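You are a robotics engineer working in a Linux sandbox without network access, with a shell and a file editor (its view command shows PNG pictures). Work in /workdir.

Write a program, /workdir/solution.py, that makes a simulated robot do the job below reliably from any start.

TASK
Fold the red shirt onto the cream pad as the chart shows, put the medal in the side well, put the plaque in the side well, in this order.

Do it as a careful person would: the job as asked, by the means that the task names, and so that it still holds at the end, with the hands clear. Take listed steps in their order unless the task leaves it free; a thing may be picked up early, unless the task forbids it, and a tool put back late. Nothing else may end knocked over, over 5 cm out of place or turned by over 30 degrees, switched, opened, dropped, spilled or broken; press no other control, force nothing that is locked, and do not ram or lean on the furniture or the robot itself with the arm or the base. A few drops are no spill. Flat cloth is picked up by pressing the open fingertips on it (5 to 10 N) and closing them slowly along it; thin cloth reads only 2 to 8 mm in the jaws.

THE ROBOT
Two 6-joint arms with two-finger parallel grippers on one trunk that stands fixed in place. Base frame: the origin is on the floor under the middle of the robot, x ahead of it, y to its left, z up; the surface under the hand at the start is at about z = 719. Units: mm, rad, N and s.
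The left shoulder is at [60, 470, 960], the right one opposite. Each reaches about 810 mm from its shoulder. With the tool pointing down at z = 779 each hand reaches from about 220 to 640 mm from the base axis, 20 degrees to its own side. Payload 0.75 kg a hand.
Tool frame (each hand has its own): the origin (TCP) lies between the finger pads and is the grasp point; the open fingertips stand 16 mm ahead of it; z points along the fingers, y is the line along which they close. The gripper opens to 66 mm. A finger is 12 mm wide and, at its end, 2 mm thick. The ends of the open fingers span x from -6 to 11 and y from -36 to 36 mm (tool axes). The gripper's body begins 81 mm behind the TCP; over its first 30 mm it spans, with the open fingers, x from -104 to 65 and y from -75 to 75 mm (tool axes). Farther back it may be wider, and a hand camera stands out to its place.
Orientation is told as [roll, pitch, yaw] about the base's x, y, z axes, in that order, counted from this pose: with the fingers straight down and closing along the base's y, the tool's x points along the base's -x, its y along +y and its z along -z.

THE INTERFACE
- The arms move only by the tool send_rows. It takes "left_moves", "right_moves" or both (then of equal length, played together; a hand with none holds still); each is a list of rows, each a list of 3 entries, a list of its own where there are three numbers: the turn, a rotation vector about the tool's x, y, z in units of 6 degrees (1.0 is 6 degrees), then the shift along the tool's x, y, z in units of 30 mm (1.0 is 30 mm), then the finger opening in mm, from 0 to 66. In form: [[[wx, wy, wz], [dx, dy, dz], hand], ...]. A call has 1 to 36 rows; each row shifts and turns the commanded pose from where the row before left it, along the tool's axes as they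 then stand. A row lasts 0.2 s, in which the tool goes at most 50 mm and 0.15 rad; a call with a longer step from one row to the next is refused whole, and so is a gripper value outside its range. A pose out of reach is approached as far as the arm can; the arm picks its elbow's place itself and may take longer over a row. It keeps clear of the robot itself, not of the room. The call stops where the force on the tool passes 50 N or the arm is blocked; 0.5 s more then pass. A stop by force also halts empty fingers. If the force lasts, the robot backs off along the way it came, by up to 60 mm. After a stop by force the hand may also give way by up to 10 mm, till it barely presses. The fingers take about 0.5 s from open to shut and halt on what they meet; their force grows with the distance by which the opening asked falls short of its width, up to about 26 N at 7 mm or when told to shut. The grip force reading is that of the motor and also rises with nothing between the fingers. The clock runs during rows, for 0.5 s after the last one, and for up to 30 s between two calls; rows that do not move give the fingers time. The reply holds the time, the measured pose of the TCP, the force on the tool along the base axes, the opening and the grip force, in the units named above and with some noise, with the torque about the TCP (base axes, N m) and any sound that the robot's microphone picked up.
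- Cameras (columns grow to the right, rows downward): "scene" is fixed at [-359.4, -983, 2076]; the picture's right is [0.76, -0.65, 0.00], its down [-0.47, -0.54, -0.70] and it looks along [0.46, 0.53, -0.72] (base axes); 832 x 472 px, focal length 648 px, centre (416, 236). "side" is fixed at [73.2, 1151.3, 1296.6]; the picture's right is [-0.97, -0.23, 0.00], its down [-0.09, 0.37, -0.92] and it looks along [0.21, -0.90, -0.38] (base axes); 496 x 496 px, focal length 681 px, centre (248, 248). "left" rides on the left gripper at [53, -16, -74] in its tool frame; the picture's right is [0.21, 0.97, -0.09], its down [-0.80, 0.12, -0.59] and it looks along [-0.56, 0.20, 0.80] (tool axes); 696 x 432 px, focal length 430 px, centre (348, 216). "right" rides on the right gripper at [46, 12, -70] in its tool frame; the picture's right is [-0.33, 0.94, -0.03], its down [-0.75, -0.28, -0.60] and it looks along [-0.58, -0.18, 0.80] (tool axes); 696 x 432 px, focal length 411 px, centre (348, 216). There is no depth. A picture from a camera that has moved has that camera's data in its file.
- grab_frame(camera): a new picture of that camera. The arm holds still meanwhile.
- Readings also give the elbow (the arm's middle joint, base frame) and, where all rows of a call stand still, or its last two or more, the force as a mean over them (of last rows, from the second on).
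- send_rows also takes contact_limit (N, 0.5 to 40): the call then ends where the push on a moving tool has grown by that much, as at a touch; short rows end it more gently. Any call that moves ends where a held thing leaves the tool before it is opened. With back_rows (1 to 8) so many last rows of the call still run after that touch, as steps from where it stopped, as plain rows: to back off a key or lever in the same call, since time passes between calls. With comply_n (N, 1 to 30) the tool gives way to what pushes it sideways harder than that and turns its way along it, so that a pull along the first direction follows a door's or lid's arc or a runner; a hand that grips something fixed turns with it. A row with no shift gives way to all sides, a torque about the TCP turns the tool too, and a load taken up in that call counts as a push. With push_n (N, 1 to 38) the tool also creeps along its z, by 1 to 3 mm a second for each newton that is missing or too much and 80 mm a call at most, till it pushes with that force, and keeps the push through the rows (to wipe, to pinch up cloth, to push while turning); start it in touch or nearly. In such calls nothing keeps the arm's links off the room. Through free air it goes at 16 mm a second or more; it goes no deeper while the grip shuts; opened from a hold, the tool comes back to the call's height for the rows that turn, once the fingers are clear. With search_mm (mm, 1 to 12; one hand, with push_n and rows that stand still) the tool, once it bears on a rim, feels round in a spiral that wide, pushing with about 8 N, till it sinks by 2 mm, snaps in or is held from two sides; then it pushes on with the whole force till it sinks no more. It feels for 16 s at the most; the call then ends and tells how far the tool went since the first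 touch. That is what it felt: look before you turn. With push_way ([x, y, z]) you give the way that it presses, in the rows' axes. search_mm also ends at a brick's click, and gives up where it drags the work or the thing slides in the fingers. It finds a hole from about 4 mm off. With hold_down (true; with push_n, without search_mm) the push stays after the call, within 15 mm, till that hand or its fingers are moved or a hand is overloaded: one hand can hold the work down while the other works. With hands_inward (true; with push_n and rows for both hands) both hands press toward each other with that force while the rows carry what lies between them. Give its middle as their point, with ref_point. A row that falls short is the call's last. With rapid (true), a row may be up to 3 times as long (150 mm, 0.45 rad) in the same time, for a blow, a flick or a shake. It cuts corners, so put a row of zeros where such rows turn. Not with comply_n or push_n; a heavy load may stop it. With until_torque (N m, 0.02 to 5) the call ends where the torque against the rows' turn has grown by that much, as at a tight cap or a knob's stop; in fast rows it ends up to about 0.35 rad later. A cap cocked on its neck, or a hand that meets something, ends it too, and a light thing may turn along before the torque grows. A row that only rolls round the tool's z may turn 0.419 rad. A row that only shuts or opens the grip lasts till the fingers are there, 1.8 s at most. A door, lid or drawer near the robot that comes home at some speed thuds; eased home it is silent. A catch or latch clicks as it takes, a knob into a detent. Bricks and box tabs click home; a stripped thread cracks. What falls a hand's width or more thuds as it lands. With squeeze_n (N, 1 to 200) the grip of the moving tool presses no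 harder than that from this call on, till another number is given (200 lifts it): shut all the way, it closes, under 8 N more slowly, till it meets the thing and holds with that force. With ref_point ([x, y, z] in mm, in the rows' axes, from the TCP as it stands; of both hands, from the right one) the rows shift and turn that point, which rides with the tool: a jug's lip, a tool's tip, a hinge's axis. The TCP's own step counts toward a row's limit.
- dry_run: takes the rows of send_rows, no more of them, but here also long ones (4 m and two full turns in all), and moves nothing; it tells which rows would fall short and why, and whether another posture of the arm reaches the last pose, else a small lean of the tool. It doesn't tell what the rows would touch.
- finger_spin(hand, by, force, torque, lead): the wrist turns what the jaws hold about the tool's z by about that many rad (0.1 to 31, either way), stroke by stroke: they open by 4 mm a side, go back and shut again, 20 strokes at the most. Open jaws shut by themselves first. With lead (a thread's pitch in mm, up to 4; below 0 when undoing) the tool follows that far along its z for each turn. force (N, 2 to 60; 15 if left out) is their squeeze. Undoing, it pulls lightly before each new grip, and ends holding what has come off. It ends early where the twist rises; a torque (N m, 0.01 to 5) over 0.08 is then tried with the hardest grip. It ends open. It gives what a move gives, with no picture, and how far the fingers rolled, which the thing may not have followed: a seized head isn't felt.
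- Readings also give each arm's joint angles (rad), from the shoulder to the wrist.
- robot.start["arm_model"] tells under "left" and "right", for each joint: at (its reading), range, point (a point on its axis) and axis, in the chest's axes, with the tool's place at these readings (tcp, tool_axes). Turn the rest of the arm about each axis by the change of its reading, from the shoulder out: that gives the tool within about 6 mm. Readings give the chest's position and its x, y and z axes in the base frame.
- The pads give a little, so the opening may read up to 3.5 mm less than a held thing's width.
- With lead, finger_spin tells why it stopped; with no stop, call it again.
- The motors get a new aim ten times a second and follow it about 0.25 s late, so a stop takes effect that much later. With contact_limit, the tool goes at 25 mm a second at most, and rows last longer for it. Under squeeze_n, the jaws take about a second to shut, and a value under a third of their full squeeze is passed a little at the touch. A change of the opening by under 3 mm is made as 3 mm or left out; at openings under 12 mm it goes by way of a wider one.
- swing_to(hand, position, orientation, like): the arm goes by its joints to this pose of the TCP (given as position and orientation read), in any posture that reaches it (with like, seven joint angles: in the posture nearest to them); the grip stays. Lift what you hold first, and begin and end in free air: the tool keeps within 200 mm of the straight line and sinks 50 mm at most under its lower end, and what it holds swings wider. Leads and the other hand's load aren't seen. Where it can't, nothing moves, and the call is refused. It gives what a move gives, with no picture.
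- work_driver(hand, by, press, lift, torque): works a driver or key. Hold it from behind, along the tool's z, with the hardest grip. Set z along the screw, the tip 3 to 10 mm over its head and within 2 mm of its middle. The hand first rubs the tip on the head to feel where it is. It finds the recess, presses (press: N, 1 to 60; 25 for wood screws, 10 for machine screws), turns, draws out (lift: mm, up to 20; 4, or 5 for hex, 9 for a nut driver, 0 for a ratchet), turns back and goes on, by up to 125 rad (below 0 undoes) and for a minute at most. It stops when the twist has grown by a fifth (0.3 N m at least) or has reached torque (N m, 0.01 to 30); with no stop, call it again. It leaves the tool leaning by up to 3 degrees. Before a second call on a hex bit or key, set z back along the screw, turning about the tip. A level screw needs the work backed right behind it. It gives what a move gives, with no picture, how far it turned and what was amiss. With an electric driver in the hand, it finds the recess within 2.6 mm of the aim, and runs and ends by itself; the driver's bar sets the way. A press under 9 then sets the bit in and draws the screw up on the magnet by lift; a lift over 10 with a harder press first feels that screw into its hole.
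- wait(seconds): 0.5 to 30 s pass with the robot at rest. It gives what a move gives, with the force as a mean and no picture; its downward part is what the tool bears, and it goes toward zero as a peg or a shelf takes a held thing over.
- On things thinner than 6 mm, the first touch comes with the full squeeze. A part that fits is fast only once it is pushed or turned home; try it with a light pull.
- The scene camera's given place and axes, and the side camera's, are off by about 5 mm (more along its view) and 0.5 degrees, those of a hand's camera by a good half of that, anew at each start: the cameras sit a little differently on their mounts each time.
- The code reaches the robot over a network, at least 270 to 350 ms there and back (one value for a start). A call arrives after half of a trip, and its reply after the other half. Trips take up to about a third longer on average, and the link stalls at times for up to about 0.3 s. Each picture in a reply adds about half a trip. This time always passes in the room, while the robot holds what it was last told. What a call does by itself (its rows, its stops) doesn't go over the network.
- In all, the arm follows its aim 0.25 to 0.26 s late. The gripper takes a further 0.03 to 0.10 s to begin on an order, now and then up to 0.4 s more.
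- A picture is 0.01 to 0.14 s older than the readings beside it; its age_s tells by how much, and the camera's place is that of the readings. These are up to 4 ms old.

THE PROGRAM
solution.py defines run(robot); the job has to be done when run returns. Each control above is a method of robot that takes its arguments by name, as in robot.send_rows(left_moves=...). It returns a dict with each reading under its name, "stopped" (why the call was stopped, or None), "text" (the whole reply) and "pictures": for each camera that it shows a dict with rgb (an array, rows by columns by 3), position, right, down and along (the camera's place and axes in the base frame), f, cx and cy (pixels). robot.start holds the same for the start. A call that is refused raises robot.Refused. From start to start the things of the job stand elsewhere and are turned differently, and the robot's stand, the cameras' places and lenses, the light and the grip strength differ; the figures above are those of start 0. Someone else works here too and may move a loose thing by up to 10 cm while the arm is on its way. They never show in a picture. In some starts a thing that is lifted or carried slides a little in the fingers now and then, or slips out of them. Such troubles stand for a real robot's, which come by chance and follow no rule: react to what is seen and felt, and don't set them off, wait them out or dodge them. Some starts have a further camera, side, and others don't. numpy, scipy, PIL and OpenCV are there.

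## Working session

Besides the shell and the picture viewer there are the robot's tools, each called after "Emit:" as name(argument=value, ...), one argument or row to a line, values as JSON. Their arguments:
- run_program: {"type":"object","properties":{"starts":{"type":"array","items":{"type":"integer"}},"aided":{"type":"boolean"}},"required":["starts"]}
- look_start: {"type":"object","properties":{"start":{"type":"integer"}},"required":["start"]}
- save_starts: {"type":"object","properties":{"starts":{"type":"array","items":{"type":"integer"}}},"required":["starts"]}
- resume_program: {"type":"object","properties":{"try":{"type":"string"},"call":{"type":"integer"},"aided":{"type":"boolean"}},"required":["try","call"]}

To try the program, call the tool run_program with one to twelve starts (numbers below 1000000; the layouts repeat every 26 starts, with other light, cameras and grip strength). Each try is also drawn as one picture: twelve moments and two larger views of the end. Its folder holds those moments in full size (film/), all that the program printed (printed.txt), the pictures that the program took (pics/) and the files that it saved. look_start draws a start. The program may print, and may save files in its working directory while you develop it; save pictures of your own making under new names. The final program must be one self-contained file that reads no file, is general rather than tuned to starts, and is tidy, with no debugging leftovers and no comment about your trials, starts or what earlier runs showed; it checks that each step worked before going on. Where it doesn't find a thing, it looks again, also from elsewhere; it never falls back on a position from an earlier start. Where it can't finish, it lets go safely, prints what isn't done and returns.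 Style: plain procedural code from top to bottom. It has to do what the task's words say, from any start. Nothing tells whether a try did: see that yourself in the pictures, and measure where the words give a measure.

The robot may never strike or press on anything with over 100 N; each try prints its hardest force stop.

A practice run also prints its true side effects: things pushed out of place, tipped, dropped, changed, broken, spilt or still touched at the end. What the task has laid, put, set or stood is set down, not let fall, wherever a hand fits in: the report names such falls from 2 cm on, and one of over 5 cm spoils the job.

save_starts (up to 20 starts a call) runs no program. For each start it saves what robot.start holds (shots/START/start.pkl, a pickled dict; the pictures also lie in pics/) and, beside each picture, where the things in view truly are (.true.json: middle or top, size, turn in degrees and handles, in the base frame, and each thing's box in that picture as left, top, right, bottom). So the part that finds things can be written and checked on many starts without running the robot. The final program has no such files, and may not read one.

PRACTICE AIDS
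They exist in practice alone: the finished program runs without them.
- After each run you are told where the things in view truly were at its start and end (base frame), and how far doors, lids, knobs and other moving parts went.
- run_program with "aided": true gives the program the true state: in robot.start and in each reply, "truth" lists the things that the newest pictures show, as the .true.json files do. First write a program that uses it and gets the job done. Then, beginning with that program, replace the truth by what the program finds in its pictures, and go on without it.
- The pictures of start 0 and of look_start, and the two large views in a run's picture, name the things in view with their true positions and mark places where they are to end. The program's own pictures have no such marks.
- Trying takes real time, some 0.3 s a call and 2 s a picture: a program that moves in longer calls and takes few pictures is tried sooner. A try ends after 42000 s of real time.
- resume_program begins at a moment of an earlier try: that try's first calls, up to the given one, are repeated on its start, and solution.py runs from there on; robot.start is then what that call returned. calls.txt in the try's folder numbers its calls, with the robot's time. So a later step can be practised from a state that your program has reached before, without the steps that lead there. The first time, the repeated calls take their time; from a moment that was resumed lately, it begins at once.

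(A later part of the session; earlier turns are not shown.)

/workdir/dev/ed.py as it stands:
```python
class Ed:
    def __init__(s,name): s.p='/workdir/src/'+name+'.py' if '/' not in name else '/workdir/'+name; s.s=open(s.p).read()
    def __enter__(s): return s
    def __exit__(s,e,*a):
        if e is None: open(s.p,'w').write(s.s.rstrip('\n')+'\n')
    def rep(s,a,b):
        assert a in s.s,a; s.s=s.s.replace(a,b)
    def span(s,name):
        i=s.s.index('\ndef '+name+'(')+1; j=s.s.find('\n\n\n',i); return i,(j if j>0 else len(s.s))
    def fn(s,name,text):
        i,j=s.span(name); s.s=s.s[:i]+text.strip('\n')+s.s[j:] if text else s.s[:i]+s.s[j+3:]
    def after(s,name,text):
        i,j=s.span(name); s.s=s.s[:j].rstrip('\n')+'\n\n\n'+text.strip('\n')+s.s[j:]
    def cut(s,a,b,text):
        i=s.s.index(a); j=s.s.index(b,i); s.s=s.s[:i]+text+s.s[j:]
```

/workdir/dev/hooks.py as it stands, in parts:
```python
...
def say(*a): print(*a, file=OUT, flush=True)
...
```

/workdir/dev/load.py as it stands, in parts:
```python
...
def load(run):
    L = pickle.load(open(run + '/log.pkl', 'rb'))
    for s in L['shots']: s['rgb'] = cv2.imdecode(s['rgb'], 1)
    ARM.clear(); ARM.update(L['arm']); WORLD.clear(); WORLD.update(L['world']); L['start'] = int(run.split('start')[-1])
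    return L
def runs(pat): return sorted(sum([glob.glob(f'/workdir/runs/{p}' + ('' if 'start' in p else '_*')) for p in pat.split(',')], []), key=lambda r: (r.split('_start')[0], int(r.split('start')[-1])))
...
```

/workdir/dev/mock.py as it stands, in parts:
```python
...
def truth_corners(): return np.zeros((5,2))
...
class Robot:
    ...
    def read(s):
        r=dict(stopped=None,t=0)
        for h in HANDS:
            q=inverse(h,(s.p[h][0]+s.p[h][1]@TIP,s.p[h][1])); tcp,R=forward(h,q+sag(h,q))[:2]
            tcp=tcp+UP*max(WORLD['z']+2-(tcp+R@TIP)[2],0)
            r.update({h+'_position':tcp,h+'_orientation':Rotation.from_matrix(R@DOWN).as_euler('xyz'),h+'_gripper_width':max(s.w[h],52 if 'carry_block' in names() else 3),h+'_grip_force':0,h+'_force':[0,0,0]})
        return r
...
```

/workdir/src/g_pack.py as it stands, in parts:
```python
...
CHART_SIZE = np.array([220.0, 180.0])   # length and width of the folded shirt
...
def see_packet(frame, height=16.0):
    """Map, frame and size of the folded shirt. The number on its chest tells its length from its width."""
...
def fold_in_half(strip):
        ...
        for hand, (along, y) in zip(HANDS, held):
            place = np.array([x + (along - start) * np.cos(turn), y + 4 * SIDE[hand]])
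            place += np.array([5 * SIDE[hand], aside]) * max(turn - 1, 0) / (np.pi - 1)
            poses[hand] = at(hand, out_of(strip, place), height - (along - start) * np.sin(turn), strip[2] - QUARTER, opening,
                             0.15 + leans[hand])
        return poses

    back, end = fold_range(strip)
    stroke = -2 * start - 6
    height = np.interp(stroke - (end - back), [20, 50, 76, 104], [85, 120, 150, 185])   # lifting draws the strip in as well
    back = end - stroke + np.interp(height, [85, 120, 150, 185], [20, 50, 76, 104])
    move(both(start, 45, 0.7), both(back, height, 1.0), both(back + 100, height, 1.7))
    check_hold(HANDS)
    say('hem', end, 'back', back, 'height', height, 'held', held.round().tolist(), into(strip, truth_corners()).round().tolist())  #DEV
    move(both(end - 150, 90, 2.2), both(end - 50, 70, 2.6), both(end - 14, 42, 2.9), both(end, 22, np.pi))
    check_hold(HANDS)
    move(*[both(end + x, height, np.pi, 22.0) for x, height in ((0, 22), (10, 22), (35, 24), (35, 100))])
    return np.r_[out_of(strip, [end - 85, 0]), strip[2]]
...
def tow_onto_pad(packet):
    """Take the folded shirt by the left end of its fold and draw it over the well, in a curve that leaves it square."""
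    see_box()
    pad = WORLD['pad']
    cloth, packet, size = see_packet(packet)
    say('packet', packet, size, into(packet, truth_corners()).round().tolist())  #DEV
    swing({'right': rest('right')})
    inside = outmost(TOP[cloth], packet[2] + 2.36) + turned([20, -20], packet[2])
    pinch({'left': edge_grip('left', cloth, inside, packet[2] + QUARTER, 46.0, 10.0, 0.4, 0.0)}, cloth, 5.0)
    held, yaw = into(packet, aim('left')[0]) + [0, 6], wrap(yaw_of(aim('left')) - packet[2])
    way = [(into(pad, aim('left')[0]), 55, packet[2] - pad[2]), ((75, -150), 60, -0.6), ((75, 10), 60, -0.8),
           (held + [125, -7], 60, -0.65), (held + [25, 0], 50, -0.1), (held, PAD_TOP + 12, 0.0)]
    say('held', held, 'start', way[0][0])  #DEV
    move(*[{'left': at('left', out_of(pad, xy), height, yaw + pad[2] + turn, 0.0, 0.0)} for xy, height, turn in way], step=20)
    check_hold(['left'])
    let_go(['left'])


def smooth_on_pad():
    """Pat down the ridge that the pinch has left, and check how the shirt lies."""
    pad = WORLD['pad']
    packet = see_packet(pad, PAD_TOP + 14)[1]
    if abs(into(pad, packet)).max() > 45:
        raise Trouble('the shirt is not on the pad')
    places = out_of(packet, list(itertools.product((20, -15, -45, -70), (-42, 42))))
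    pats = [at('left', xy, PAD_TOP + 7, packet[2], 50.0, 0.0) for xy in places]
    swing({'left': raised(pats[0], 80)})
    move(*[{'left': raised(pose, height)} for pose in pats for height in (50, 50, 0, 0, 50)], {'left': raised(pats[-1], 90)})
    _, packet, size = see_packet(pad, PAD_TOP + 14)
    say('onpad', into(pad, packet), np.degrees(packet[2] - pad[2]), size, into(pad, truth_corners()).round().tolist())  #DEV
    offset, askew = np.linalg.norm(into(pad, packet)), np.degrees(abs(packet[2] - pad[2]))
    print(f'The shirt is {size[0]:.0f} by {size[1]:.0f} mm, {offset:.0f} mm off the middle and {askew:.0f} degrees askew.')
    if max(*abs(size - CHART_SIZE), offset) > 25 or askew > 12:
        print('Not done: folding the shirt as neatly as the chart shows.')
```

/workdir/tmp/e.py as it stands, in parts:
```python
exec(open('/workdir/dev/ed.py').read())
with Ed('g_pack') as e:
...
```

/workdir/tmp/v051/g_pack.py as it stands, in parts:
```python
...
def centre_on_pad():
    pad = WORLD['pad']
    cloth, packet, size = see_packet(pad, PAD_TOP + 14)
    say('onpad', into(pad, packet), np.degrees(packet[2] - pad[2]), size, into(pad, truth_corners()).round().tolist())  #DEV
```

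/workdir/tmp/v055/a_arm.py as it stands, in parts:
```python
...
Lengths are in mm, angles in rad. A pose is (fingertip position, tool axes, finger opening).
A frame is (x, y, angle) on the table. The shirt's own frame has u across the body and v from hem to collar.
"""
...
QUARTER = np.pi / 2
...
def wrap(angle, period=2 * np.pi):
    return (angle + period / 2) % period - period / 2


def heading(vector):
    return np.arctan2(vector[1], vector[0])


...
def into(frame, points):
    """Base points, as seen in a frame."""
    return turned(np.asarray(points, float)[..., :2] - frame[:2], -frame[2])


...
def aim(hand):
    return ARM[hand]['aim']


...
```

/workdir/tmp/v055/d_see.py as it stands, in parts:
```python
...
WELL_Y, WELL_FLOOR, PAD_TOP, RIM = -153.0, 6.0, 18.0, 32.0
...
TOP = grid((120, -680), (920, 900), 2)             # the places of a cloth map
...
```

View /workdir/tmp/m.png

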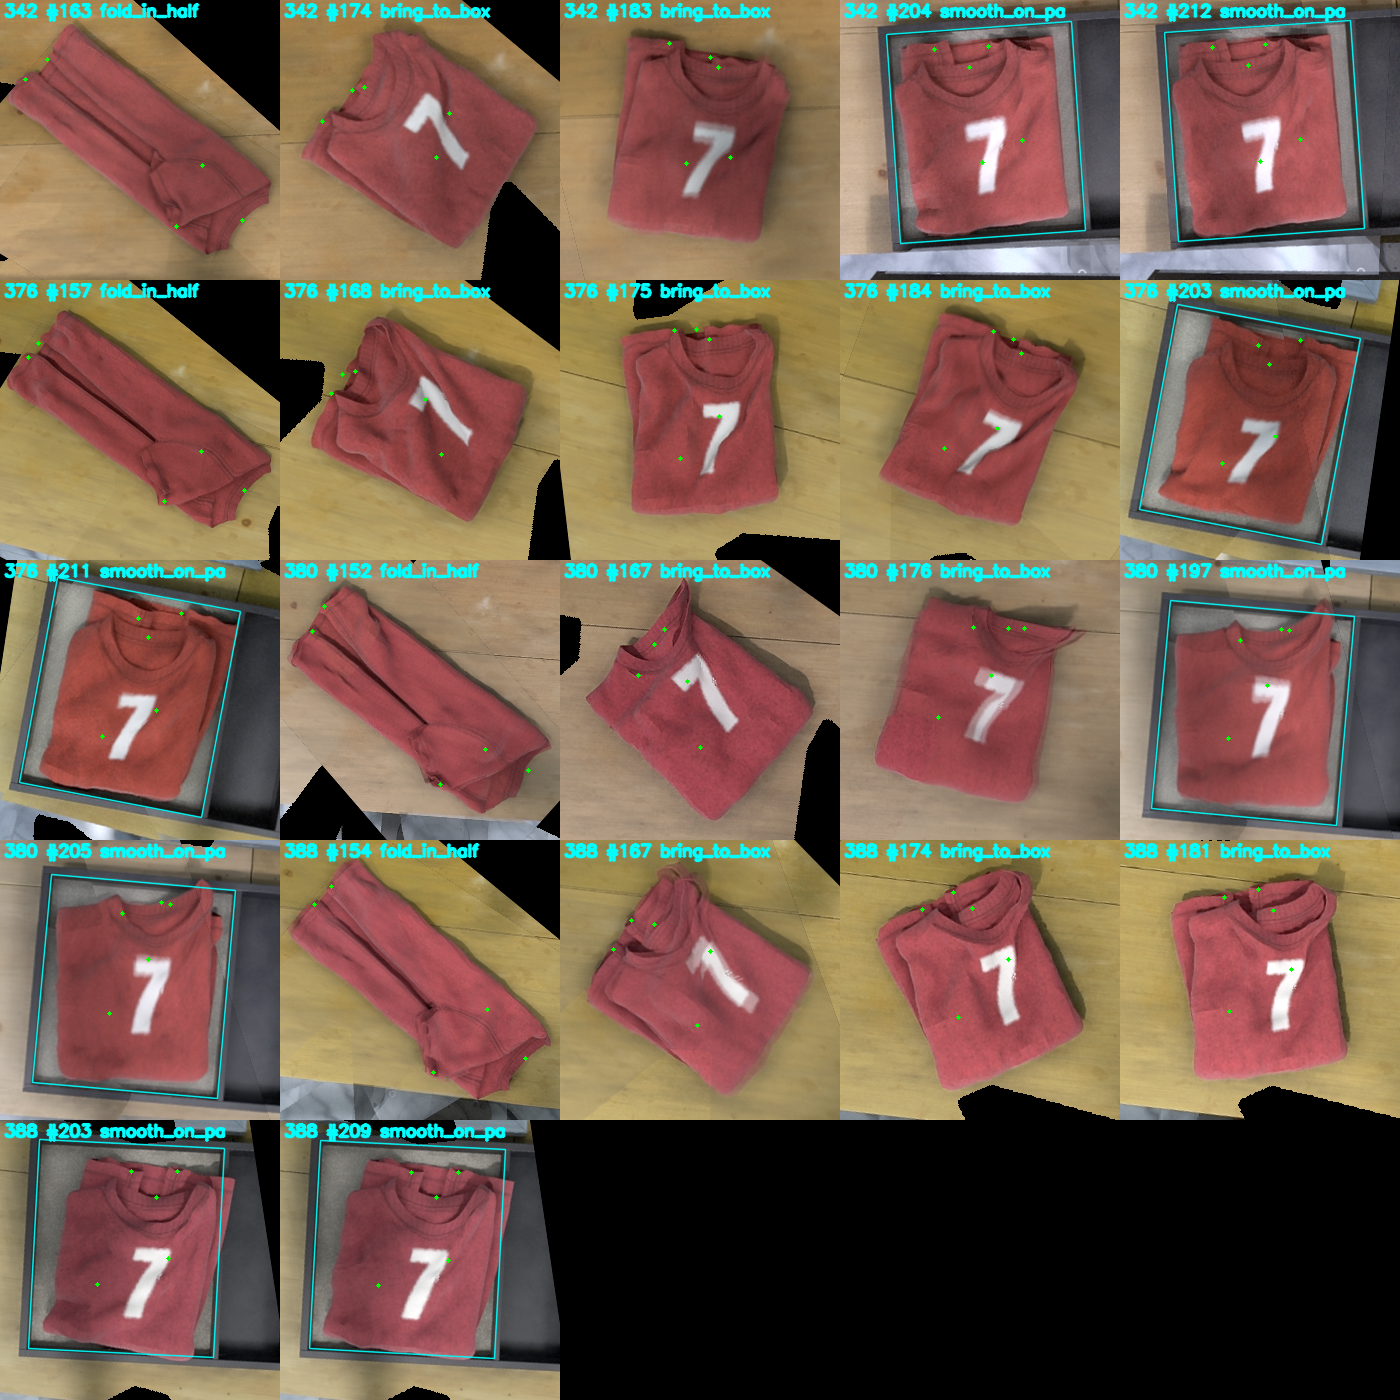

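```bash
cd /workdir && python3 - <<'EOF'
exec(open('/workdir/dev/load.py').read())
L=load('runs/056_start388')
for k,v in L['truth'].items(): print(k,{a:b for a,b in v.items() if a not in('name','box','boxes')})
EOF
ls runs/056_start388; grep -n "smooth" runs/056_start388/out.txt | cut -c1-200; cat dev/e.sh dev/w.sh; ls dev
```

```text
red shirt {'centre': [550.0, 450.0, 744.0], 'corners': [[675.0, 500.0, 741.0], [474.0, 551.0, 751.0], [446.0, 383.0, 737.0], [647.0, 340.0, 760.0]], 'top_z': 773.0, 'own_corners': [[659.0, 451.0, 746.0], [659.0, 398.0, 747.0], [529.0, 488.0, 746.0], [558.0, 408.0, 745.0]], 'lies_open': 0.26, 'neck': [631.0, 423.0, 742.0]}
medal {'centre': [616.0, 304.0, 728.0], 'size': [48.0, 48.0, 18.0], 'yaw': -93.0, 'tilt': 0, 'foot_top_z': [720.0, 737.0]}
side well {'top': [563.0, 305.0, 719.0], 'size': [76.0, 238.0], 'yaw': -93.0}
plaque {'centre': [516.0, 305.0, 728.0], 'size': [52.0, 70.0, 16.0], 'yaw': -93.0, 'tilt': 0, 'foot_top_z': [719.0, 736.0]}
shadow box {'centre': [568.0, 415.0, 729.0], 'size': [319.0, 260.0, 32.0], 'yaw': -93.0, 'tilt': 0, 'foot_top_z': [713.0, 745.0]}
folding chart {'centre': [985.0, -201.0, 846.0], 'size': [420.0, 193.0, 265.0], 'yaw': -98.0, 'tilt': 0, 'foot_top_z': [713.0, 979.0]}
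pad {'centre': [570.0, 458.0, 727.0], 'corners': [[684.0, 347.0, 724.0], [694.0, 559.0, 731.0], [455.0, 570.0, 724.0], [445.0, 358.0, 724.0]], 'top_z': 731.0}
large picture frame {'centre': [833.0, 464.0, 721.0], 'size': [311.0, 226.0, 14.0], 'yaw': 87.0, 'tilt': 0, 'foot_top_z': [713.0, 728.0]}
spotted backing board {'centre': [833.0, 464.0, 718.0], 'size': [284.0, 199.0, 2.0], 'yaw': 87.0, 'tilt': 0, 'foot_top_z': [717.0, 719.0]}
grey frame glass {'centre': [833.0, 464.0, 720.0], 'size': [284.0, 200.0, 2.0], 'yaw': 87.0, 'tilt': 0, 'foot_top_z': [719.0, 721.0]}
picture frame {'centre': [1034.0, 166.0, 827.0], 'size': [187.0, 240.0, 16.0], 'yaw': -105.0, 'tilt': 67, 'foot_top_z': [713.0, 941.0]}
white frame pane {'centre': [1037.0, 165.0, 825.0], 'size': [167.0, 220.0, 2.0], 'yaw': -105.0, 'tilt': 67, 'foot_top_z': [723.0, 926.0]}
two pickups picture {'centre': [1038.0, 165.0, 824.0], 'corners': [[1101.0, 234.0, 926.0], [1018.0, 256.0, 723.0], [976.0, 95.0, 723.0], [1058.0, 73.0, 926.0]], 'top_z': 926.0, 'own_corners': [[1018.0, 256.0, 723.0], [976.0, 95.0, 723.0], [1058.0, 73.0, 926.0], [1101.0, 234.0, 926.0]], 'lies_open': 0.42}
oak box frame {'centre': [601.0, -39.0, 386.0], 'size': [209.0, 168.0, 28.0], 'yaw': -96.0, 'tilt': 0, 'foot_top_z': [372.0, 401.0]}
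grey work board {'centre': [581.0, -36.0, 374.0], 'size': [741.0, 292.0, 20.0], 'yaw': -96.0, 'tilt': 0, 'foot_top_z': [363.0, 384.0]}
spray bottle trigger {'centre': [744.0, -721.0, 1079.0], 'handles': [[737.0, -721.0, 1073.0]], 'moves': 'turns', 'axis': [0.02, -1.0, 0.0], 'pivot': [748.0, -721.0, 1101.0], 'now': -0.0, 'shut_open': [0.0, 20.0]}
spray bottle {'centre': [781.0, -720.0, 988.0], 'size': [111.0, 58.0, 270.0], 'yaw': 1.0, 'tilt': 0, 'foot_top_z': [853.0, 1123.0]}
photo block {'centre': [513.0, 128.0, 387.0], 'size': [53.0, 40.0, 29.0], 'yaw': -6.0, 'tilt': 0, 'foot_top_z': [372.0, 401.0]}
top rail {'centre': [853.0, -329.0, 378.0], 'size': [177.0, 41.0, 12.0], 'yaw': -96.0, 'tilt': 0, 'foot_top_z': [372.0, 384.0]}
white frame strut {'centre': [1079.0, 154.0, 780.0], 'handles': [[1097.0, 149.0, 718.0]], 'moves': 'turns', 'axis': [-0.25, -0.97, 0.0], 'pivot': [1056.0, 160.0, 860.0], 'now': 38.5, 'shut_open': [0.0, 38.0]}
long divider {'centre': [496.0, -277.0, 387.0], 'size': [184.0, 5.0, 19.0], 'yaw': -96.0, 'tilt': 0, 'foot_top_z': [377.0, 397.0]}
green work board {'centre': [887.0, -90.0, 380.0], 'size': [710.0, 266.0, 33.0], 'yaw': -96.0, 'tilt': 0, 'foot_top_z': [363.0, 396.0]}
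shadow box liner {'centre': [570.0, 460.0, 721.0], 'size': [213.0, 240.0, 4.0], 'yaw': -93.0, 'tilt': 0, 'foot_top_z': [719.0, 723.0]}
silver pickup picture {'centre': [878.0, 785.0, 714.0], 'corners': [[1022.0, 856.0, 714.0], [772.0, 906.0, 714.0], [734.0, 714.0, 714.0], [984.0, 664.0, 714.0]], 'top_z': 714.0, 'own_corners': [[772.0, 906.0, 714.0], [734.0, 714.0, 714.0], [984.0, 664.0, 714.0], [1022.0, 856.0, 714.0]], 'lies_open': 1.0}
purple brochure page {'centre': [897.0, 771.0, 714.0], 'corners': [[1055.0, 848.0, 714.0], [768.0, 892.0, 714.0], [738.0, 694.0, 714.0], [1025.0, 650.0, 714.0]], 'top_z': 714.0, 'own_corners': [[738.0, 694.0, 714.0], [1025.0, 650.0, 714.0], [1055.0, 848.0, 714.0], [768.0, 892.0, 714.0]], 'lies_open': 1.0}
black pickup picture {'centre': [907.0, 765.0, 714.0], 'corners': [[1043.0, 644.0, 714.0], [1066.0, 853.0, 714.0], [771.0, 885.0, 714.0], [748.0, 677.0, 714.0]], 'top_z': 715.0, 'own_corners': [[748.0, 677.0, 714.0], [1043.0, 644.0, 714.0], [1066.0, 853.0, 714.0], [771.0, 885.0, 714.0]], 'lies_open': 1.0}
calls.txt
film
film.png
log.pkl
out.txt
pics
printed.txt
solution.py
231:#202 t383 r2133 smooth_on_pad/see_packet/shoot_cloth/look/swing | l [565 449 349] e[-1 -2 -3] F[-6 -2 -2] w66.0 
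232:#203 shot 60 left smooth_on_pad/see_packet/shoot_cloth/look S [[659,451,745],[659,399,746],[530,490,748],[559,409,745],[629,423,743]] top 774
233:#204 t385 r2136 smooth_on_pad/swing | l [569 397 104] e[-1 -1 -1] F[0 0 1] w49.9 
234:#207 t402 r2298 smooth_on_pad/move | l [500 503 113] e[-1  3 -2] F[ 0 -1 -1] w49.9 
235:#208 t404 r2299 smooth_on_pad/see_packet/shoot_cloth/look/swing | l [567 451 350] e[ 0  0 -3] F[-5  0 -2] w66.0 
236:#209 shot 61 left smooth_on_pad/see_packet/shoot_cloth/look S [[659,452,746],[659,399,747],[529,490,746],[558,410,745],[630,424,742]] top 773
# e.sh run [regex]: key lines and the end of crashed logs
for d in $(ls -d /workdir/runs/$1* | sort -t t -k3 -n); do echo "== ${d##*/} $(grep -o ' r[0-9]* ' $d/out.txt | tail -1)"; [ -n "$2" ] && grep -E "^($2)" $d/out.txt | sed 's/\.0\b//g; s/, /,/g; s/  */ /g' | cut -c1-200; grep -q Traceback $d/out.txt && (grep -B2 -m1 Traceback $d/out.txt | head -2 | cut -c1-260; grep -v '^$' $d/out.txt | tail -1 | cut -c1-200); done; true
# w.sh run: pinch widths by stage
for d in $(ls -d /workdir/runs/$1* | sort -t t -k3 -n); do echo "${d##*t} $(grep -E '/pinch \|' $d/out.txt | sed -E 's/^#[0-9]+ t[0-9]+ r[0-9]+ ([a-z_]{1,9})[a-z_\/]* /\1:/; s/\| ([lr]) \[[^w]*w/\1/g; s/ //g' | awk -F: '{printf "%s%s", ($1==p ? ">" : " "$1":"), $2; p=$1}')"; done
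ba.py
ba2.py
ba3.py
ba4.py
ba5.py
build.sh
build2.sh
col.py
col2.py
e.sh
e1.py
e10.py
e11.py
e12.py
e2.py
e3.py
e4.py
e5.py
e6.py
e7.py
e8.py
e9.py
ed.py
end.py
f1.py
f10.py
f11.py
f12.py
f13.py
f14.py
f2.py
f3.py
f4.py
f5.py
f6.py
f7.py
f8.py
f9.py
fake.py
final.sh
g.py
g2.py
h.py
hooks.py
l.py
lay.py
lib0.py
lib1.py
lib2.py
load.py
m.py
mock.py
mont.py
n.py
o.py
p.py
pre.py
q.py
r.py
s.py
u.py
vis.py
w.sh
z.py
```

```bash
cd /workdir && cat > dev/v.py <<'EOF'
# v.py runs: true corners in the true pad frame
exec(open('/workdir/dev/load.py').read())
import re
rows=[]
for r in runs(sys.argv[1]):
    T=open(r+'/out.txt').read()
    if 'onpad' not in T: continue
    L=pickle.load(open(r+'/log.pkl','rb')); t=L['truth']; s=t['red shirt']
    pad=np.r_[t['shadow box liner']['centre'][:2],wrap(np.radians(t['shadow box']['yaw']),QUARTER)]
    C=into(pad,s['corners']); C=C[np.argsort(np.arctan2(C[:,1],C[:,0])%(2*np.pi))]
    a=np.degrees(heading(C[0]+C[3]-C[1]-C[2])); b=np.degrees(heading(C[1]-C[2])-QUARTER)
    f=lambda k:[float(v) for v in k.split()]
    held,st=map(f,re.findall(r'\nheld \[(.*?)\] start \[(.*?)\]',T)[-1]); pk=f(re.findall(r'\npacket \[(.*?)\]',T)[-1])
    rows.append([int(r.split('start')[-1]),*C.ravel(),a,b,*into(pad,s['centre']),*into(pad,s['neck']),*into(pad,s['own_corners'][:2]).mean(0),*held,*st,np.degrees(pk[2]-pad[2]),np.degrees(pad[2])])
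R=np.array(rows); print(*['%5s'%n for n in 'start FLx FLy NLx NLy NRx NRy FRx FRy aSide aFold cx cy Nx Ny Hx Hy hx hy sx sy pk pad'.split()])
for row in R[R[:,9].argsort()]: print(*['%5d'%v for v in row])
print(*['%5.0f'%v for v in R.mean(0)]); print(*['%5.1f'%v for v in R.std(0)]); print(*['%5.2f'%v for v in np.corrcoef(R.T)[9]]);print(*['%5.2f'%v for v in np.corrcoef(R.T)[12]])
EOF
python3 dev/v.py '05[56]'
```

```text
Traceback (most recent call last):
  File "/workdir/dev/v.py", line 9, in <module>
    pad=np.r_[t['shadow box liner']['centre'][:2],wrap(np.radians(t['shadow box']['yaw']),QUARTER)]
              ~^^^^^^^^^^^^^^^^^^^^
KeyError: 'shadow box liner'
```

```bash
cd /workdir && sed -i "s/    pad=np.r_\[t\['shadow box liner'\].*/    pad=np.r_[t['shadow box']['centre'][:2],wrap(np.radians(t['shadow box']['yaw']),QUARTER)]; pad[:2]=out_of(pad,[0,43])/" dev/v.py && python3 dev/v.py '05[56]'
```

```text
start   FLx   FLy   NLx   NLy   NRx   NRy   FRx   FRy aSide aFold    cx    cy    Nx    Ny    Hx    Hy    hx    hy    sx    sy    pk   pad
  388   102    47  -100    87  -120   -81    82  -113   -10    -6   -19    -8    62   -31    90   -28   -86    78  -149  -386    -2    -3
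  369   113    62   -89    92   -99   -77    90  -111    -9    -3    -5    -7    87   -13   103   -15   -82    81     6  -444    -8   -13
  312   102    71   -95   101  -117   -74    73  -107    -9    -7   -12    -2    77   -32    97    -7   -85    89   -24  -369     0    -4
  374   106    54  -100    79  -110   -79    83  -110    -8    -3   -10    -2    90   -22    99    -4   -83    71  -167  -539     6    20
  376   113    62  -101    86   -99   -74   102  -106    -7     0   -11    -6    80   -14   106   -23   -83    79    -3  -418   -10   -10
  378    93    77   -99    85  -107   -77    90  -107    -5    -2    -8    -5    92   -40    93     5   -84    70    15  -388   -13     2
  366   110    64   -90    83   -99   -88    96  -104    -5    -2     0    -9   102    -7    98   -11   -80    79   -11  -409     0   -11
  393    85    83  -103    86  -104   -80    78  -105    -4     0   -12    -4    89     5    89   -11   -85    77    14  -292   -16     0
  349    93    82  -106    87  -103   -72    94   -90    -3     1    -8    -1    87   -20    95    18   -83    81     3  -374   -13    -6
  360    93    81  -108    86  -103   -62    90   -81    -3     1    -6     1    88     6    87     9   -90    65     0  -313   -12    -5
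  355    91    75  -109    84  -113   -74    95   -88    -3    -1   -12     0    93     0    79    18   -92    74  -104  -504   -12    17
  377   105    85   -99    96   -96   -78   102   -88    -3     0    -3     4    94    16   100    16   -83    78   -49  -425     0     9
  358    86    93  -109   103  -111   -88    83   -96    -2     0   -14     1    87    11    77     9   -90    96   -89  -347     8   -11
  367    98    83  -108    85  -106   -67    86   -80    -2     0    -9     8    89    29    87    20   -89    77    10  -293   -13    -2
  362   113    84   -95    91  -105   -79   104   -86    -1    -3   -12    -8    78    -7   101    13   -92    81  -191  -431     9    -3
  344    81    80  -107    81  -104   -74    92   -86    -1     1   -11     0    91    -6    80    13   -84    73     5  -532    -9     3
  341   101    82  -100    89  -107   -74    87   -80    -1    -2   -11     0    89    11    87    14   -90    74    14  -304   -14    -3
  384   101    88   -97    96  -101   -77   102   -83    -1    -1    -6     0    89     0    88   -11   -84    81   -90  -354     4   -11
  371   100    91  -100    91   -97   -68   117   -81    -1     1    -3     9    90     0   106     9   -86    78     5  -558    -7    -9
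  365   108    79   -99    85   -87  -102   103  -104    -1     3    -3    -9    94   -13   103    14   -80    81    -4  -445    -8    -2
  347    96    88   -98    88   -99   -87   103   -95    -1     0    -3    -3   103   -28    92    24   -88    76   -99  -371     4     3
  359    90    90  -106    72   -88   -72    93   -91     0     7    -3     1    97     3    87    10   -86    72     0  -375     6   -10
  342   104    92  -106    82   -98   -89   106   -84     1     2   -10     1    81     9   104    17   -90    83     6  -438   -11     3
  380    82    90  -107    71   -98   -87   111   -72     5     3    -5    -1    98   -23    89    -6   -86    80   -40  -399    -9    -5
  363    99    79  -102    87  -103   -79    95   -94    -3    -0    -9    -2    89    -7    94     4   -86    79   -39  -405    -5    -2
 17.7   9.5  12.2   5.6   7.5   7.6   8.3  10.5  11.9   3.5   3.2   4.6   5.1   8.5  17.2   8.4  14.7   3.5   6.1  62.2  72.9   8.1   8.4
-0.07 -0.42  0.84 -0.46 -0.39  0.55 -0.23  0.61  0.81  1.00  0.73  0.36  0.43  0.51  0.39 -0.19  0.59 -0.34 -0.02  0.17  0.05 -0.08 -0.01
-0.15 -0.40  0.59 -0.56  0.08  0.07  0.50  0.15  0.69  0.43  0.41  0.09  1.00  0.21  0.65 -0.27  0.51 -0.38 -0.07  0.26 -0.00 -0.14  0.11
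```

```bash
cd /workdir && mkdir -p tmp/v056 && cp src/*.py tmp/v056/ && python3 - <<'EOF'
exec(open('dev/ed.py').read())
with Ed('a_arm') as e:
    e.rep(" The shirt's own frame has u across the body and v from hem to collar.", "")
with Ed('g_pack') as e:
    e.rep("    stroke = -2 * start - 6\n", "    stroke = -2 * start - 8 - 0.4 * np.ptp(held[:, 0])   # the leading tip of the collar is to end at the hem\n")
    e.rep("into(packet, aim('left')[0]) + [0, 6]", "into(packet, aim('left')[0]) + [0, 5]")
    e.rep("(held + [125, -7], 60, -0.65), (held + [25, 0], 50, -0.1)", "(held + [125, 4], 60, -0.65), (held + [25, 2], 50, -0.1)")
    e.cut("    _, packet, size = see_packet(pad, PAD_TOP + 14)\n", "        print('Not done", '''    cloth, packet, size = see_packet(pad, PAD_TOP + 14)
    say('onpad', into(pad, packet), np.degrees(packet[2] - pad[2]), size, into(pad, truth_corners()).round().tolist())  #DEV
    offset, askew = np.linalg.norm(into(pad, packet)), np.degrees(abs(packet[2] - pad[2]))
    overhang = (abs(into(packet, TOP[cloth])) - size / 2).max()
    print(f'The shirt is {size[0]:.0f} by {size[1]:.0f} mm, {offset:.0f} mm off the middle and {askew:.0f} degrees askew; '
          f'it sticks out by {overhang:.0f} mm at most.')
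    if max(*abs(size - CHART_SIZE), offset) > 25 or askew > 12 or overhang > 15:
''')
EOF
sh dev/build.sh; tail -22 src/g_pack.py
```

```text
1487 solution.py
    check_hold(['left'])
    let_go(['left'])


def smooth_on_pad():
    """Pat down the ridge that the pinch has left, and check how the shirt lies."""
    pad = WORLD['pad']
    packet = see_packet(pad, PAD_TOP + 14)[1]
    if abs(into(pad, packet)).max() > 45:
        raise Trouble('the shirt is not on the pad')
    places = out_of(packet, list(itertools.product((20, -15, -45, -70), (-42, 42))))
    pats = [at('left', xy, PAD_TOP + 7, packet[2], 50.0, 0.0) for xy in places]
    swing({'left': raised(pats[0], 80)})
    move(*[{'left': raised(pose, height)} for pose in pats for height in (50, 50, 0, 0, 50)], {'left': raised(pats[-1], 90)})
    cloth, packet, size = see_packet(pad, PAD_TOP + 14)
    say('onpad', into(pad, packet), np.degrees(packet[2] - pad[2]), size, into(pad, truth_corners()).round().tolist())  #DEV
    offset, askew = np.linalg.norm(into(pad, packet)), np.degrees(abs(packet[2] - pad[2]))
    overhang = (abs(into(packet, TOP[cloth])) - size / 2).max()
    print(f'The shirt is {size[0]:.0f} by {size[1]:.0f} mm, {offset:.0f} mm off the middle and {askew:.0f} degrees askew; '
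          f'it sticks out by {overhang:.0f} mm at most.')
    if max(*abs(size - CHART_SIZE), offset) > 25 or askew > 12 or overhang > 15:
        print('Not done: folding the shirt as neatly as the chart shows.')
```

Emit:
run_program(
  starts=[416,419,421,422,425,426,428,430,432,436,438,440],
  aided=true,
)

```text
start 416: the program ran to its end; ended at 432 s after 215 calls; force stops 0; side effects: shadow medal on the floor; picture: runs/057_start416/film.png
truly, at the start (base frame, mm): red shirt middle [338.0, -97.0, 741.0], its own corners (two of the hem, then the upper outer ends) [[286.0, -117.0, 722.0], [342.0, -92.0, 721.0], [366.0, -161.0, 720.0], [302.0, 21.0, 721.0]], the middle of its top edge [386.0, -65.0, 721.0], 22% lying open; medal middle [260.0, -348.0, 728.0], turned -116.0 degrees; side well top [426.0, 289.0, 725.0], turned -94.0 degrees; plaque middle [420.0, -305.0, 728.0], turned 114.0 degrees; spray bottle middle [517.0, -772.0, 994.0], turned -54.0 degrees
truly, at the end (base frame, mm): red shirt middle [436.0, 445.0, 748.0], its own corners (two of the hem, then the upper outer ends) [[528.0, 463.0, 746.0], [542.0, 399.0, 741.0], [436.0, 497.0, 746.0], [472.0, 405.0, 754.0]], the middle of its top edge [538.0, 435.0, 742.0], 26% lying open; medal middle [-628.0, -75.0, 8.0], turned -158.0 degrees; side well top [426.0, 289.0, 725.0], turned -94.0 degrees; plaque middle [315.0, -485.0, 728.0], turned 58.0 degrees; pad middle [437.0, 442.0, 733.0]; shadow box middle [434.0, 399.0, 735.0], turned -94.0 degrees; spray bottle middle [517.0, -772.0, 994.0], turned -54.0 degrees
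truly, parts that move: white frame strut turns from 0 (shut) to 38 (open) degrees: 38.4 at the start, 38.4 to 38.4 on the way, 38.4 at the end
Carrying the plaque: a move was stopped in row 2 (right hand): the held thing left the tool; the commanded pose is now the measured one
The shirt is 201 by 182 mm, 4 mm off the middle and 5 degrees askew; it sticks out by 15 mm at most.
Not done: folding the shirt as neatly as the chart shows.
Stopped because the medal is not seen. Not done: putting the medal in the well, putting the plaque in the well.

start 419: the program ran to its end; ended at 514 s after 265 calls; force stops 0; side effects: none; picture: runs/057_start419/film.png
truly, at the start (base frame, mm): red shirt middle [360.0, -196.0, 749.0], its own corners (two of the hem, then the upper outer ends) [[306.0, -208.0, 730.0], [366.0, -191.0, 729.0], [379.0, -263.0, 729.0], [342.0, -74.0, 729.0]], the middle of its top edge [413.0, -171.0, 729.0], 22% lying open; medal middle [348.0, -421.0, 736.0], turned -106.0 degrees; side well top [385.0, 168.0, 733.0], turned -92.0 degrees; plaque middle [464.0, -389.0, 736.0], turned -51.0 degrees; shadow box middle [389.0, 278.0, 743.0], turned -92.0 degrees; pad middle [391.0, 321.0, 741.0]
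truly, at the end (base frame, mm): red shirt middle [384.0, 324.0, 758.0], its own corners (two of the hem, then the upper outer ends) [[476.0, 352.0, 755.0], [471.0, 323.0, 756.0], [392.0, 321.0, 754.0], [398.0, 249.0, 755.0]], the middle of its top edge [488.0, 333.0, 754.0], 25% lying open; medal middle [434.0, 170.0, 742.0], turned -3.0 degrees; side well top [385.0, 170.0, 733.0], turned -92.0 degrees; plaque middle [336.0, 175.0, 742.0], turned -92.0 degrees; pad middle [391.0, 323.0, 741.0]; shadow box middle [390.0, 280.0, 743.0], turned -92.0 degrees; large picture frame middle [674.0, 390.0, 735.0], turned 94.0 degrees; grey frame glass middle [674.0, 390.0, 734.0], turned 94.0 degrees; spotted backing board middle [674.0, 390.0, 732.0], turned 94.0 degrees
truly, parts that move: white frame strut turns from 0 (shut) to 38 (open) degrees: 38.4 at the start, 38.4 to 38.4 on the way, 38.4 at the end
The shirt is 212 by 170 mm, 10 mm off the middle and 6 degrees askew; it sticks out by 9 mm at most.

start 421: the program ran to its end; ended at 519 s after 259 calls; force stops 0; side effects: none; picture: runs/057_start421/film.png
truly, at the start (base frame, mm): red shirt middle [400.0, 58.0, 735.0], its own corners (two of the hem, then the upper outer ends) [[347.0, 41.0, 716.0], [405.0, 63.0, 715.0], [425.0, -7.0, 714.0], [370.0, 177.0, 715.0]], the middle of its top edge [450.0, 87.0, 715.0], 22% lying open; medal middle [268.0, -232.0, 723.0], turned -74.0 degrees; side well top [491.0, 334.0, 719.0], turned -103.0 degrees; plaque middle [396.0, -284.0, 722.0], turned -86.0 degrees
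truly, at the end (base frame, mm): red shirt middle [521.0, 487.0, 743.0], its own corners (two of the hem, then the upper outer ends) [[620.0, 494.0, 740.0], [621.0, 465.0, 744.0], [548.0, 531.0, 740.0], [537.0, 448.0, 744.0]], the middle of its top edge [615.0, 451.0, 745.0], 27% lying open; medal middle [544.0, 323.0, 729.0], turned -13.0 degrees; side well top [491.0, 334.0, 719.0], turned -103.0 degrees; plaque middle [447.0, 343.0, 728.0], turned -102.0 degrees; spray bottle trigger middle [472.0, -702.0, 1079.0], turned to -0.0 degrees (shut 0.0, open 20.0); shadow box middle [516.0, 441.0, 729.0], turned -103.0 degrees; pad middle [526.0, 483.0, 727.0]; spray bottle middle [477.0, -738.0, 988.0], turned -82.0 degrees
truly, parts that move: spray bottle trigger turns from 0 (shut) to 20 (open) degrees: -0 at the start, -0 to -0 on the way, -0 at the end; white frame strut turns from 0 (shut) to 38 (open) degrees: 38.4 at the start, 38.4 to 38.4 on the way, 38.4 at the end
The shirt is 206 by 184 mm, 5 mm off the middle and 4 degrees askew; it sticks out by 8 mm at most.

start 422: the program ran to its end; ended at 524 s after 263 calls; force stops 0; side effects: none; picture: runs/057_start422/film.png
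truly, at the start (base frame, mm): red shirt middle [445.0, 117.0, 748.0], its own corners (two of the hem, then the upper outer ends) [[394.0, 96.0, 729.0], [450.0, 123.0, 728.0], [475.0, 53.0, 727.0], [407.0, 234.0, 727.0]], the middle of its top edge [493.0, 150.0, 728.0], 22% lying open; medal middle [609.0, -136.0, 736.0], turned -73.0 degrees; side well top [348.0, 410.0, 732.0], turned -85.0 degrees; plaque middle [501.0, -168.0, 734.0], turned 25.0 degrees; shadow box middle [339.0, 520.0, 742.0], turned -85.0 degrees
truly, at the end (base frame, mm): red shirt middle [329.0, 568.0, 756.0], its own corners (two of the hem, then the upper outer ends) [[432.0, 575.0, 756.0], [433.0, 553.0, 758.0], [352.0, 664.0, 745.0], [356.0, 510.0, 763.0]], the middle of its top edge [433.0, 569.0, 760.0], 25% lying open; medal middle [396.0, 415.0, 742.0], turned -176.0 degrees; side well top [349.0, 412.0, 732.0], turned -86.0 degrees; plaque middle [300.0, 411.0, 740.0], turned -85.0 degrees; shadow box middle [341.0, 522.0, 742.0], turned -86.0 degrees; pad middle [337.0, 566.0, 740.0]
truly, parts that move: white frame strut turns from 0 (shut) to 38 (open) degrees: 38.4 at the start, 38.4 to 38.4 on the way, 38.4 at the end
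The shirt is 206 by 168 mm, 6 mm off the middle and 2 degrees askew; it sticks out by 17 mm at most.
Not done: folding the shirt as neatly as the chart shows.

start 425: the program ran to its end; ended at 475 s after 254 calls; force stops 0; side effects: none; picture: runs/057_start425/film.png
truly, at the start (base frame, mm): red shirt middle [448.0, 23.0, 733.0], its own corners (two of the hem, then the upper outer ends) [[412.0, -20.0, 714.0], [449.0, 30.0, 712.0], [504.0, -19.0, 712.0], [359.0, 108.0, 712.0]], the middle of its top edge [474.0, 74.0, 713.0], 22% lying open; medal middle [395.0, -269.0, 721.0], turned -99.0 degrees; side well top [452.0, 256.0, 717.0], turned -85.0 degrees; plaque middle [561.0, -321.0, 719.0], turned 158.0 degrees; shadow box middle [443.0, 366.0, 727.0], turned -85.0 degrees; pad middle [440.0, 409.0, 725.0]
truly, at the end (base frame, mm): red shirt middle [430.0, 415.0, 740.0], its own corners (two of the hem, then the upper outer ends) [[515.0, 450.0, 738.0], [541.0, 395.0, 731.0], [451.0, 490.0, 739.0], [470.0, 375.0, 742.0]], the middle of its top edge [540.0, 399.0, 734.0], 26% lying open; medal middle [505.0, 264.0, 727.0], turned 4.0 degrees; side well top [452.0, 258.0, 717.0], turned -86.0 degrees; plaque middle [407.0, 257.0, 725.0], turned 94.0 degrees; pad middle [439.0, 411.0, 725.0]; shadow box middle [443.0, 368.0, 727.0], turned -86.0 degrees
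truly, parts that move: white frame strut turns from 0 (shut) to 38 (open) degrees: 38.4 at the start, 38.4 to 38.4 on the way, 38.4 at the end
The shirt is 212 by 176 mm, 9 mm off the middle and 0 degrees askew; it sticks out by 15 mm at most.
Not done: folding the shirt as neatly as the chart shows.

start 426: the program ran to its end; ended at 514 s after 267 calls; force stops 0; side effects: none; picture: runs/057_start426/film.png
truly, at the start (base frame, mm): red shirt middle [467.0, 54.0, 734.0], its own corners (two of the hem, then the upper outer ends) [[420.0, 24.0, 715.0], [470.0, 60.0, 714.0], [507.0, -3.0, 713.0], [408.0, 162.0, 714.0]], the middle of its top edge [507.0, 94.0, 714.0], 22% lying open; medal middle [409.0, -233.0, 723.0], turned -64.0 degrees; side well top [412.0, 411.0, 718.0], turned -70.0 degrees; plaque middle [588.0, -181.0, 721.0], turned 99.0 degrees; shadow box middle [374.0, 514.0, 728.0], turned -70.0 degrees
truly, at the end (base frame, mm): red shirt middle [349.0, 554.0, 742.0], its own corners (two of the hem, then the upper outer ends) [[446.0, 605.0, 742.0], [456.0, 584.0, 748.0], [335.0, 608.0, 740.0], [365.0, 519.0, 744.0]], the middle of its top edge [438.0, 586.0, 751.0], 26% lying open; medal middle [461.0, 428.0, 729.0], turned 20.0 degrees; side well top [411.0, 410.0, 718.0], turned -70.0 degrees; plaque middle [365.0, 393.0, 727.0], turned -70.0 degrees; shadow box middle [373.0, 514.0, 728.0], turned -70.0 degrees; pad middle [358.0, 555.0, 726.0]
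truly, parts that move: white frame strut turns from 0 (shut) to 38 (open) degrees: 38.4 at the start, 38.4 to 38.4 on the way, 38.4 at the end
Carrying the medal: a move was stopped in row 8 (right hand): the held thing left the tool; the commanded pose is now the measured one
The shirt is 211 by 172 mm, 5 mm off the middle and 0 degrees askew; it sticks out by 7 mm at most.

start 428: the program ran to its end; ended at 548 s after 281 calls; force stops 0; side effects: none; picture: runs/057_start428/film.png
truly, at the start (base frame, mm): red shirt middle [414.0, 35.0, 749.0], its own corners (two of the hem, then the upper outer ends) [[363.0, 13.0, 730.0], [419.0, 41.0, 729.0], [446.0, -28.0, 729.0], [373.0, 151.0, 729.0]], the middle of its top edge [461.0, 69.0, 729.0], 22% lying open; medal middle [425.0, -251.0, 736.0], turned -93.0 degrees; side well top [476.0, 341.0, 734.0], turned -100.0 degrees; plaque middle [254.0, -218.0, 736.0], turned -84.0 degrees
truly, at the end (base frame, mm): red shirt middle [489.0, 494.0, 758.0], its own corners (two of the hem, then the upper outer ends) [[613.0, 497.0, 761.0], [603.0, 466.0, 762.0], [490.0, 501.0, 755.0], [477.0, 459.0, 759.0]], the middle of its top edge [576.0, 490.0, 761.0], 27% lying open; medal middle [526.0, 334.0, 742.0], turned -10.0 degrees; side well top [476.0, 340.0, 734.0], turned -100.0 degrees; plaque middle [437.0, 347.0, 742.0], turned -101.0 degrees; spray bottle trigger middle [484.0, -648.0, 1093.0], turned to -0.0 degrees (shut 0.0, open 20.0); spray bottle middle [504.0, -678.0, 1002.0], turned -57.0 degrees; shadow box middle [495.0, 449.0, 744.0], turned -100.0 degrees; pad middle [502.0, 492.0, 742.0]
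truly, parts that move: spray bottle trigger turns from 0 (shut) to 20 (open) degrees: -0 at the start, -0 to -0 on the way, -0 at the end
The shirt is 225 by 169 mm, 4 mm off the middle and 4 degrees askew; it sticks out by 10 mm at most.
Carrying the plaque: a move was stopped in row 8 (right hand): the held thing left the tool; the commanded pose is now the measured one

start 430: the program ran to its end; ended at 494 s after 259 calls; force stops 0; side effects: none; picture: runs/057_start430/film.png
truly, at the start (base frame, mm): red shirt middle [363.0, -75.0, 742.0], its own corners (two of the hem, then the upper outer ends) [[312.0, -96.0, 723.0], [368.0, -70.0, 722.0], [393.0, -139.0, 721.0], [325.0, 42.0, 721.0]], the middle of its top edge [411.0, -43.0, 722.0], 22% lying open; medal middle [281.0, -328.0, 729.0], turned -106.0 degrees; side well top [342.0, 272.0, 726.0], turned -87.0 degrees; plaque middle [407.0, -362.0, 728.0], turned -106.0 degrees; shadow box middle [337.0, 382.0, 736.0], turned -87.0 degrees; spray bottle middle [573.0, -799.0, 995.0], turned 7.0 degrees
truly, at the end (base frame, mm): red shirt middle [326.0, 427.0, 748.0], its own corners (two of the hem, then the upper outer ends) [[423.0, 476.0, 756.0], [454.0, 413.0, 754.0], [305.0, 445.0, 744.0], [319.0, 407.0, 752.0]], the middle of its top edge [415.0, 426.0, 749.0], 27% lying open; medal middle [386.0, 278.0, 735.0], turned -89.0 degrees; side well top [341.0, 273.0, 726.0], turned -88.0 degrees; plaque middle [291.0, 274.0, 734.0], turned -88.0 degrees; pad middle [335.0, 427.0, 734.0]; shadow box middle [337.0, 384.0, 736.0], turned -88.0 degrees; large picture frame middle [638.0, 419.0, 727.0], turned 92.0 degrees; grey frame glass middle [638.0, 419.0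, 726.0], turned 92.0 degrees; spotted backing board middle [638.0, 419.0, 724.0], turned 92.0 degrees; spray bottle middle [573.0, -799.0, 995.0], turned 7.0 degrees
truly, parts that move: white frame strut turns from 0 (shut) to 38 (open) degrees: 38.4 at the start, 38.4 to 38.4 on the way, 38.4 at the end
The shirt is 221 by 175 mm, 7 mm off the middle and 1 degrees askew; it sticks out by 11 mm at most.

start 432: the program ran to its end; ended at 484 s after 249 calls; force stops 0; side effects: none; picture: runs/057_start432/film.png
truly, at the start (base frame, mm): red shirt middle [462.0, 2.0, 749.0], its own corners (two of the hem, then the upper outer ends) [[413.0, -24.0, 730.0], [466.0, 8.0, 729.0], [499.0, -58.0, 728.0], [412.0, 114.0, 728.0]], the middle of its top edge [506.0, 39.0, 729.0], 22% lying open; medal middle [363.0, -279.0, 737.0], turned -119.0 degrees; side well top [475.0, 309.0, 733.0], turned -95.0 degrees; plaque middle [519.0, -271.0, 736.0], turned -77.0 degrees; shadow box middle [485.0, 419.0, 743.0], turned -95.0 degrees
truly, at the end (base frame, mm): red shirt middle [484.0, 463.0, 755.0], its own corners (two of the hem, then the upper outer ends) [[601.0, 486.0, 756.0], [578.0, 418.0, 754.0], [522.0, 512.0, 754.0], [474.0, 403.0, 761.0]], the middle of its top edge [578.0, 483.0, 756.0], 27% lying open; medal middle [526.0, 306.0, 743.0], turned -95.0 degrees; side well top [475.0, 309.0, 733.0], turned -95.0 degrees; plaque middle [427.0, 315.0, 742.0], turned -96.0 degrees; shadow box middle [485.0, 419.0, 743.0], turned -95.0 degrees; pad middle [489.0, 462.0, 741.0]; spray bottle trigger middle [628.0, -691.0, 1092.0], turned to -0.0 degrees (shut 0.0, open 20.0); spray bottle middle [646.0, -724.0, 1002.0],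 turned -62.0 degrees
truly, parts that move: spray bottle trigger turns from 0 (shut) to 20 (open) degrees: -0 at the start, -0 to -0 on the way, -0 at the end; white frame strut turns from 0 (shut) to 38 (open) degrees: 38.4 at the start, 38.4 to 38.4 on the way, 38.4 at the end
The shirt is 207 by 183 mm, 1 mm off the middle and 2 degrees askew; it sticks out by 11 mm at most.

start 436: the program ran to its end; ended at 541 s after 271 calls; force stops 0; side effects: none; picture: runs/057_start436/film.png
truly, at the start (base frame, mm): red shirt middle [392.0, -164.0, 735.0], its own corners (two of the hem, then the upper outer ends) [[336.0, -162.0, 716.0], [398.0, -161.0, 715.0], [392.0, -234.0, 714.0], [406.0, -42.0, 715.0]], the middle of its top edge [449.0, -155.0, 715.0], 22% lying open; medal middle [351.0, -366.0, 722.0], turned -94.0 degrees; side well top [519.0, 235.0, 719.0], turned -101.0 degrees; plaque middle [482.0, -394.0, 721.0], turned 78.0 degrees
truly, at the end (base frame, mm): red shirt middle [530.0, 389.0, 744.0], its own corners (two of the hem, then the upper outer ends) [[658.0, 408.0, 745.0], [640.0, 354.0, 743.0], [505.0, 414.0, 740.0], [521.0, 361.0, 744.0]], the middle of its top edge [618.0, 386.0, 746.0], 27% lying open; medal middle [573.0, 225.0, 728.0], turned -8.0 degrees; side well top [519.0, 235.0, 719.0], turned -101.0 degrees; plaque middle [470.0, 243.0, 727.0], turned 80.0 degrees; pad middle [548.0, 386.0, 727.0]; shadow box middle [540.0, 344.0, 729.0], turned -101.0 degrees; spray bottle trigger middle [499.0, -798.0, 1078.0], turned to -0.0 degrees (shut 0.0, open 20.0)
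truly, parts that move: spray bottle trigger turns from 0 (shut) to 20 (open) degrees: -0 at the start, -0 to -0 on the way, -0 at the end
The shirt is 218 by 167 mm, 7 mm off the middle and 2 degrees askew; it sticks out by 13 mm at most.
Carrying the medal: a move was stopped in row 10 (right hand): the held thing left the tool; the commanded pose is now the measured one

start 438: the program ran to its end; ended at 545 s after 269 calls; force stops 0; side effects: none; picture: runs/057_start438/film.png
truly, at the start (base frame, mm): red shirt middle [394.0, -115.0, 747.0], its own corners (two of the hem, then the upper outer ends) [[340.0, -129.0, 728.0], [399.0, -110.0, 727.0], [415.0, -181.0, 727.0], [371.0, 6.0, 727.0]], the middle of its top edge [446.0, -88.0, 727.0], 22% lying open; medal middle [222.0, -353.0, 735.0], turned -83.0 degrees; side well top [433.0, 174.0, 731.0], turned -95.0 degrees; plaque middle [333.0, -424.0, 735.0], turned 118.0 degrees; spray bottle trigger middle [461.0, -787.0, 1091.0], turned to -0.0 degrees (shut 0.0, open 20.0); shadow box middle [442.0, 284.0, 741.0], turned -95.0 degrees; spray bottle middle [470.0, -823.0, 1000.0], turned -76.0 degrees; pad middle [446.0, 327.0, 739.0]
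truly, at the end (base frame, mm): red shirt middle [426.0, 323.0, 756.0], its own corners (two of the hem, then the upper outer ends) [[539.0, 324.0, 759.0], [523.0, 294.0, 751.0], [472.0, 380.0, 750.0], [424.0, 292.0, 755.0]], the middle of its top edge [532.0, 321.0, 761.0], 25% lying open; medal middle [479.0, 168.0, 741.0], turned -4.0 degrees; side well top [430.0, 176.0, 731.0], turned -95.0 degrees; plaque middle [387.0, 180.0, 741.0], turned 86.0 degrees; pad middle [443.0, 328.0, 739.0]; shadow box middle [439.0, 286.0, 741.0], turned -95.0 degrees; spray bottle trigger middle [461.0, -787.0, 1091.0], turned to -0.0 degrees (shut 0.0, open 20.0); spray bottle middle [470.0, -823.0, 1000.0], turned -76.0 degrees
truly, parts that move: spray bottle trigger turns from 0 (shut) to 20 (open) degrees: -0 at the start, -0 to -0 on the way, -0 at the end
The shirt is 214 by 172 mm, 14 mm off the middle and 6 degrees askew; it sticks out by 7 mm at most.

start 440: the program ran to its end; ended at 486 s after 254 calls; force stops 0; side effects: none; picture: runs/057_start440/film.png
truly, at the start (base frame, mm): red shirt middle [517.0, 45.0, 735.0], its own corners (two of the hem, then the upper outer ends) [[466.0, 22.0, 716.0], [521.0, 51.0, 715.0], [549.0, -17.0, 715.0], [473.0, 160.0, 715.0]], the middle of its top edge [563.0, 80.0, 715.0], 22% lying open; medal middle [389.0, -242.0, 722.0], turned -114.0 degrees; side well top [562.0, 307.0, 719.0], turned -93.0 degrees; plaque middle [538.0, -277.0, 722.0], turned -96.0 degrees
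truly, at the end (base frame, mm): red shirt middle [564.0, 451.0, 743.0], its own corners (two of the hem, then the upper outer ends) [[674.0, 479.0, 745.0], [666.0, 425.0, 741.0], [596.0, 501.0, 740.0], [566.0, 411.0, 747.0]], the middle of its top edge [652.0, 426.0, 743.0], 26% lying open; medal middle [617.0, 305.0, 728.0], turned -93.0 degrees; side well top [562.0, 307.0, 719.0], turned -93.0 degrees; plaque middle [434.0, -446.0, 722.0], turned -95.0 degrees; pad middle [570.0, 460.0, 727.0]; shadow box middle [568.0, 417.0, 729.0], turned -93.0 degrees
The shirt is 217 by 178 mm, 9 mm off the middle and 5 degrees askew; it sticks out by 7 mm at most.
Stopped because the medal is not seen. Not done: putting the medal in the well, putting the plaque in the well.
```

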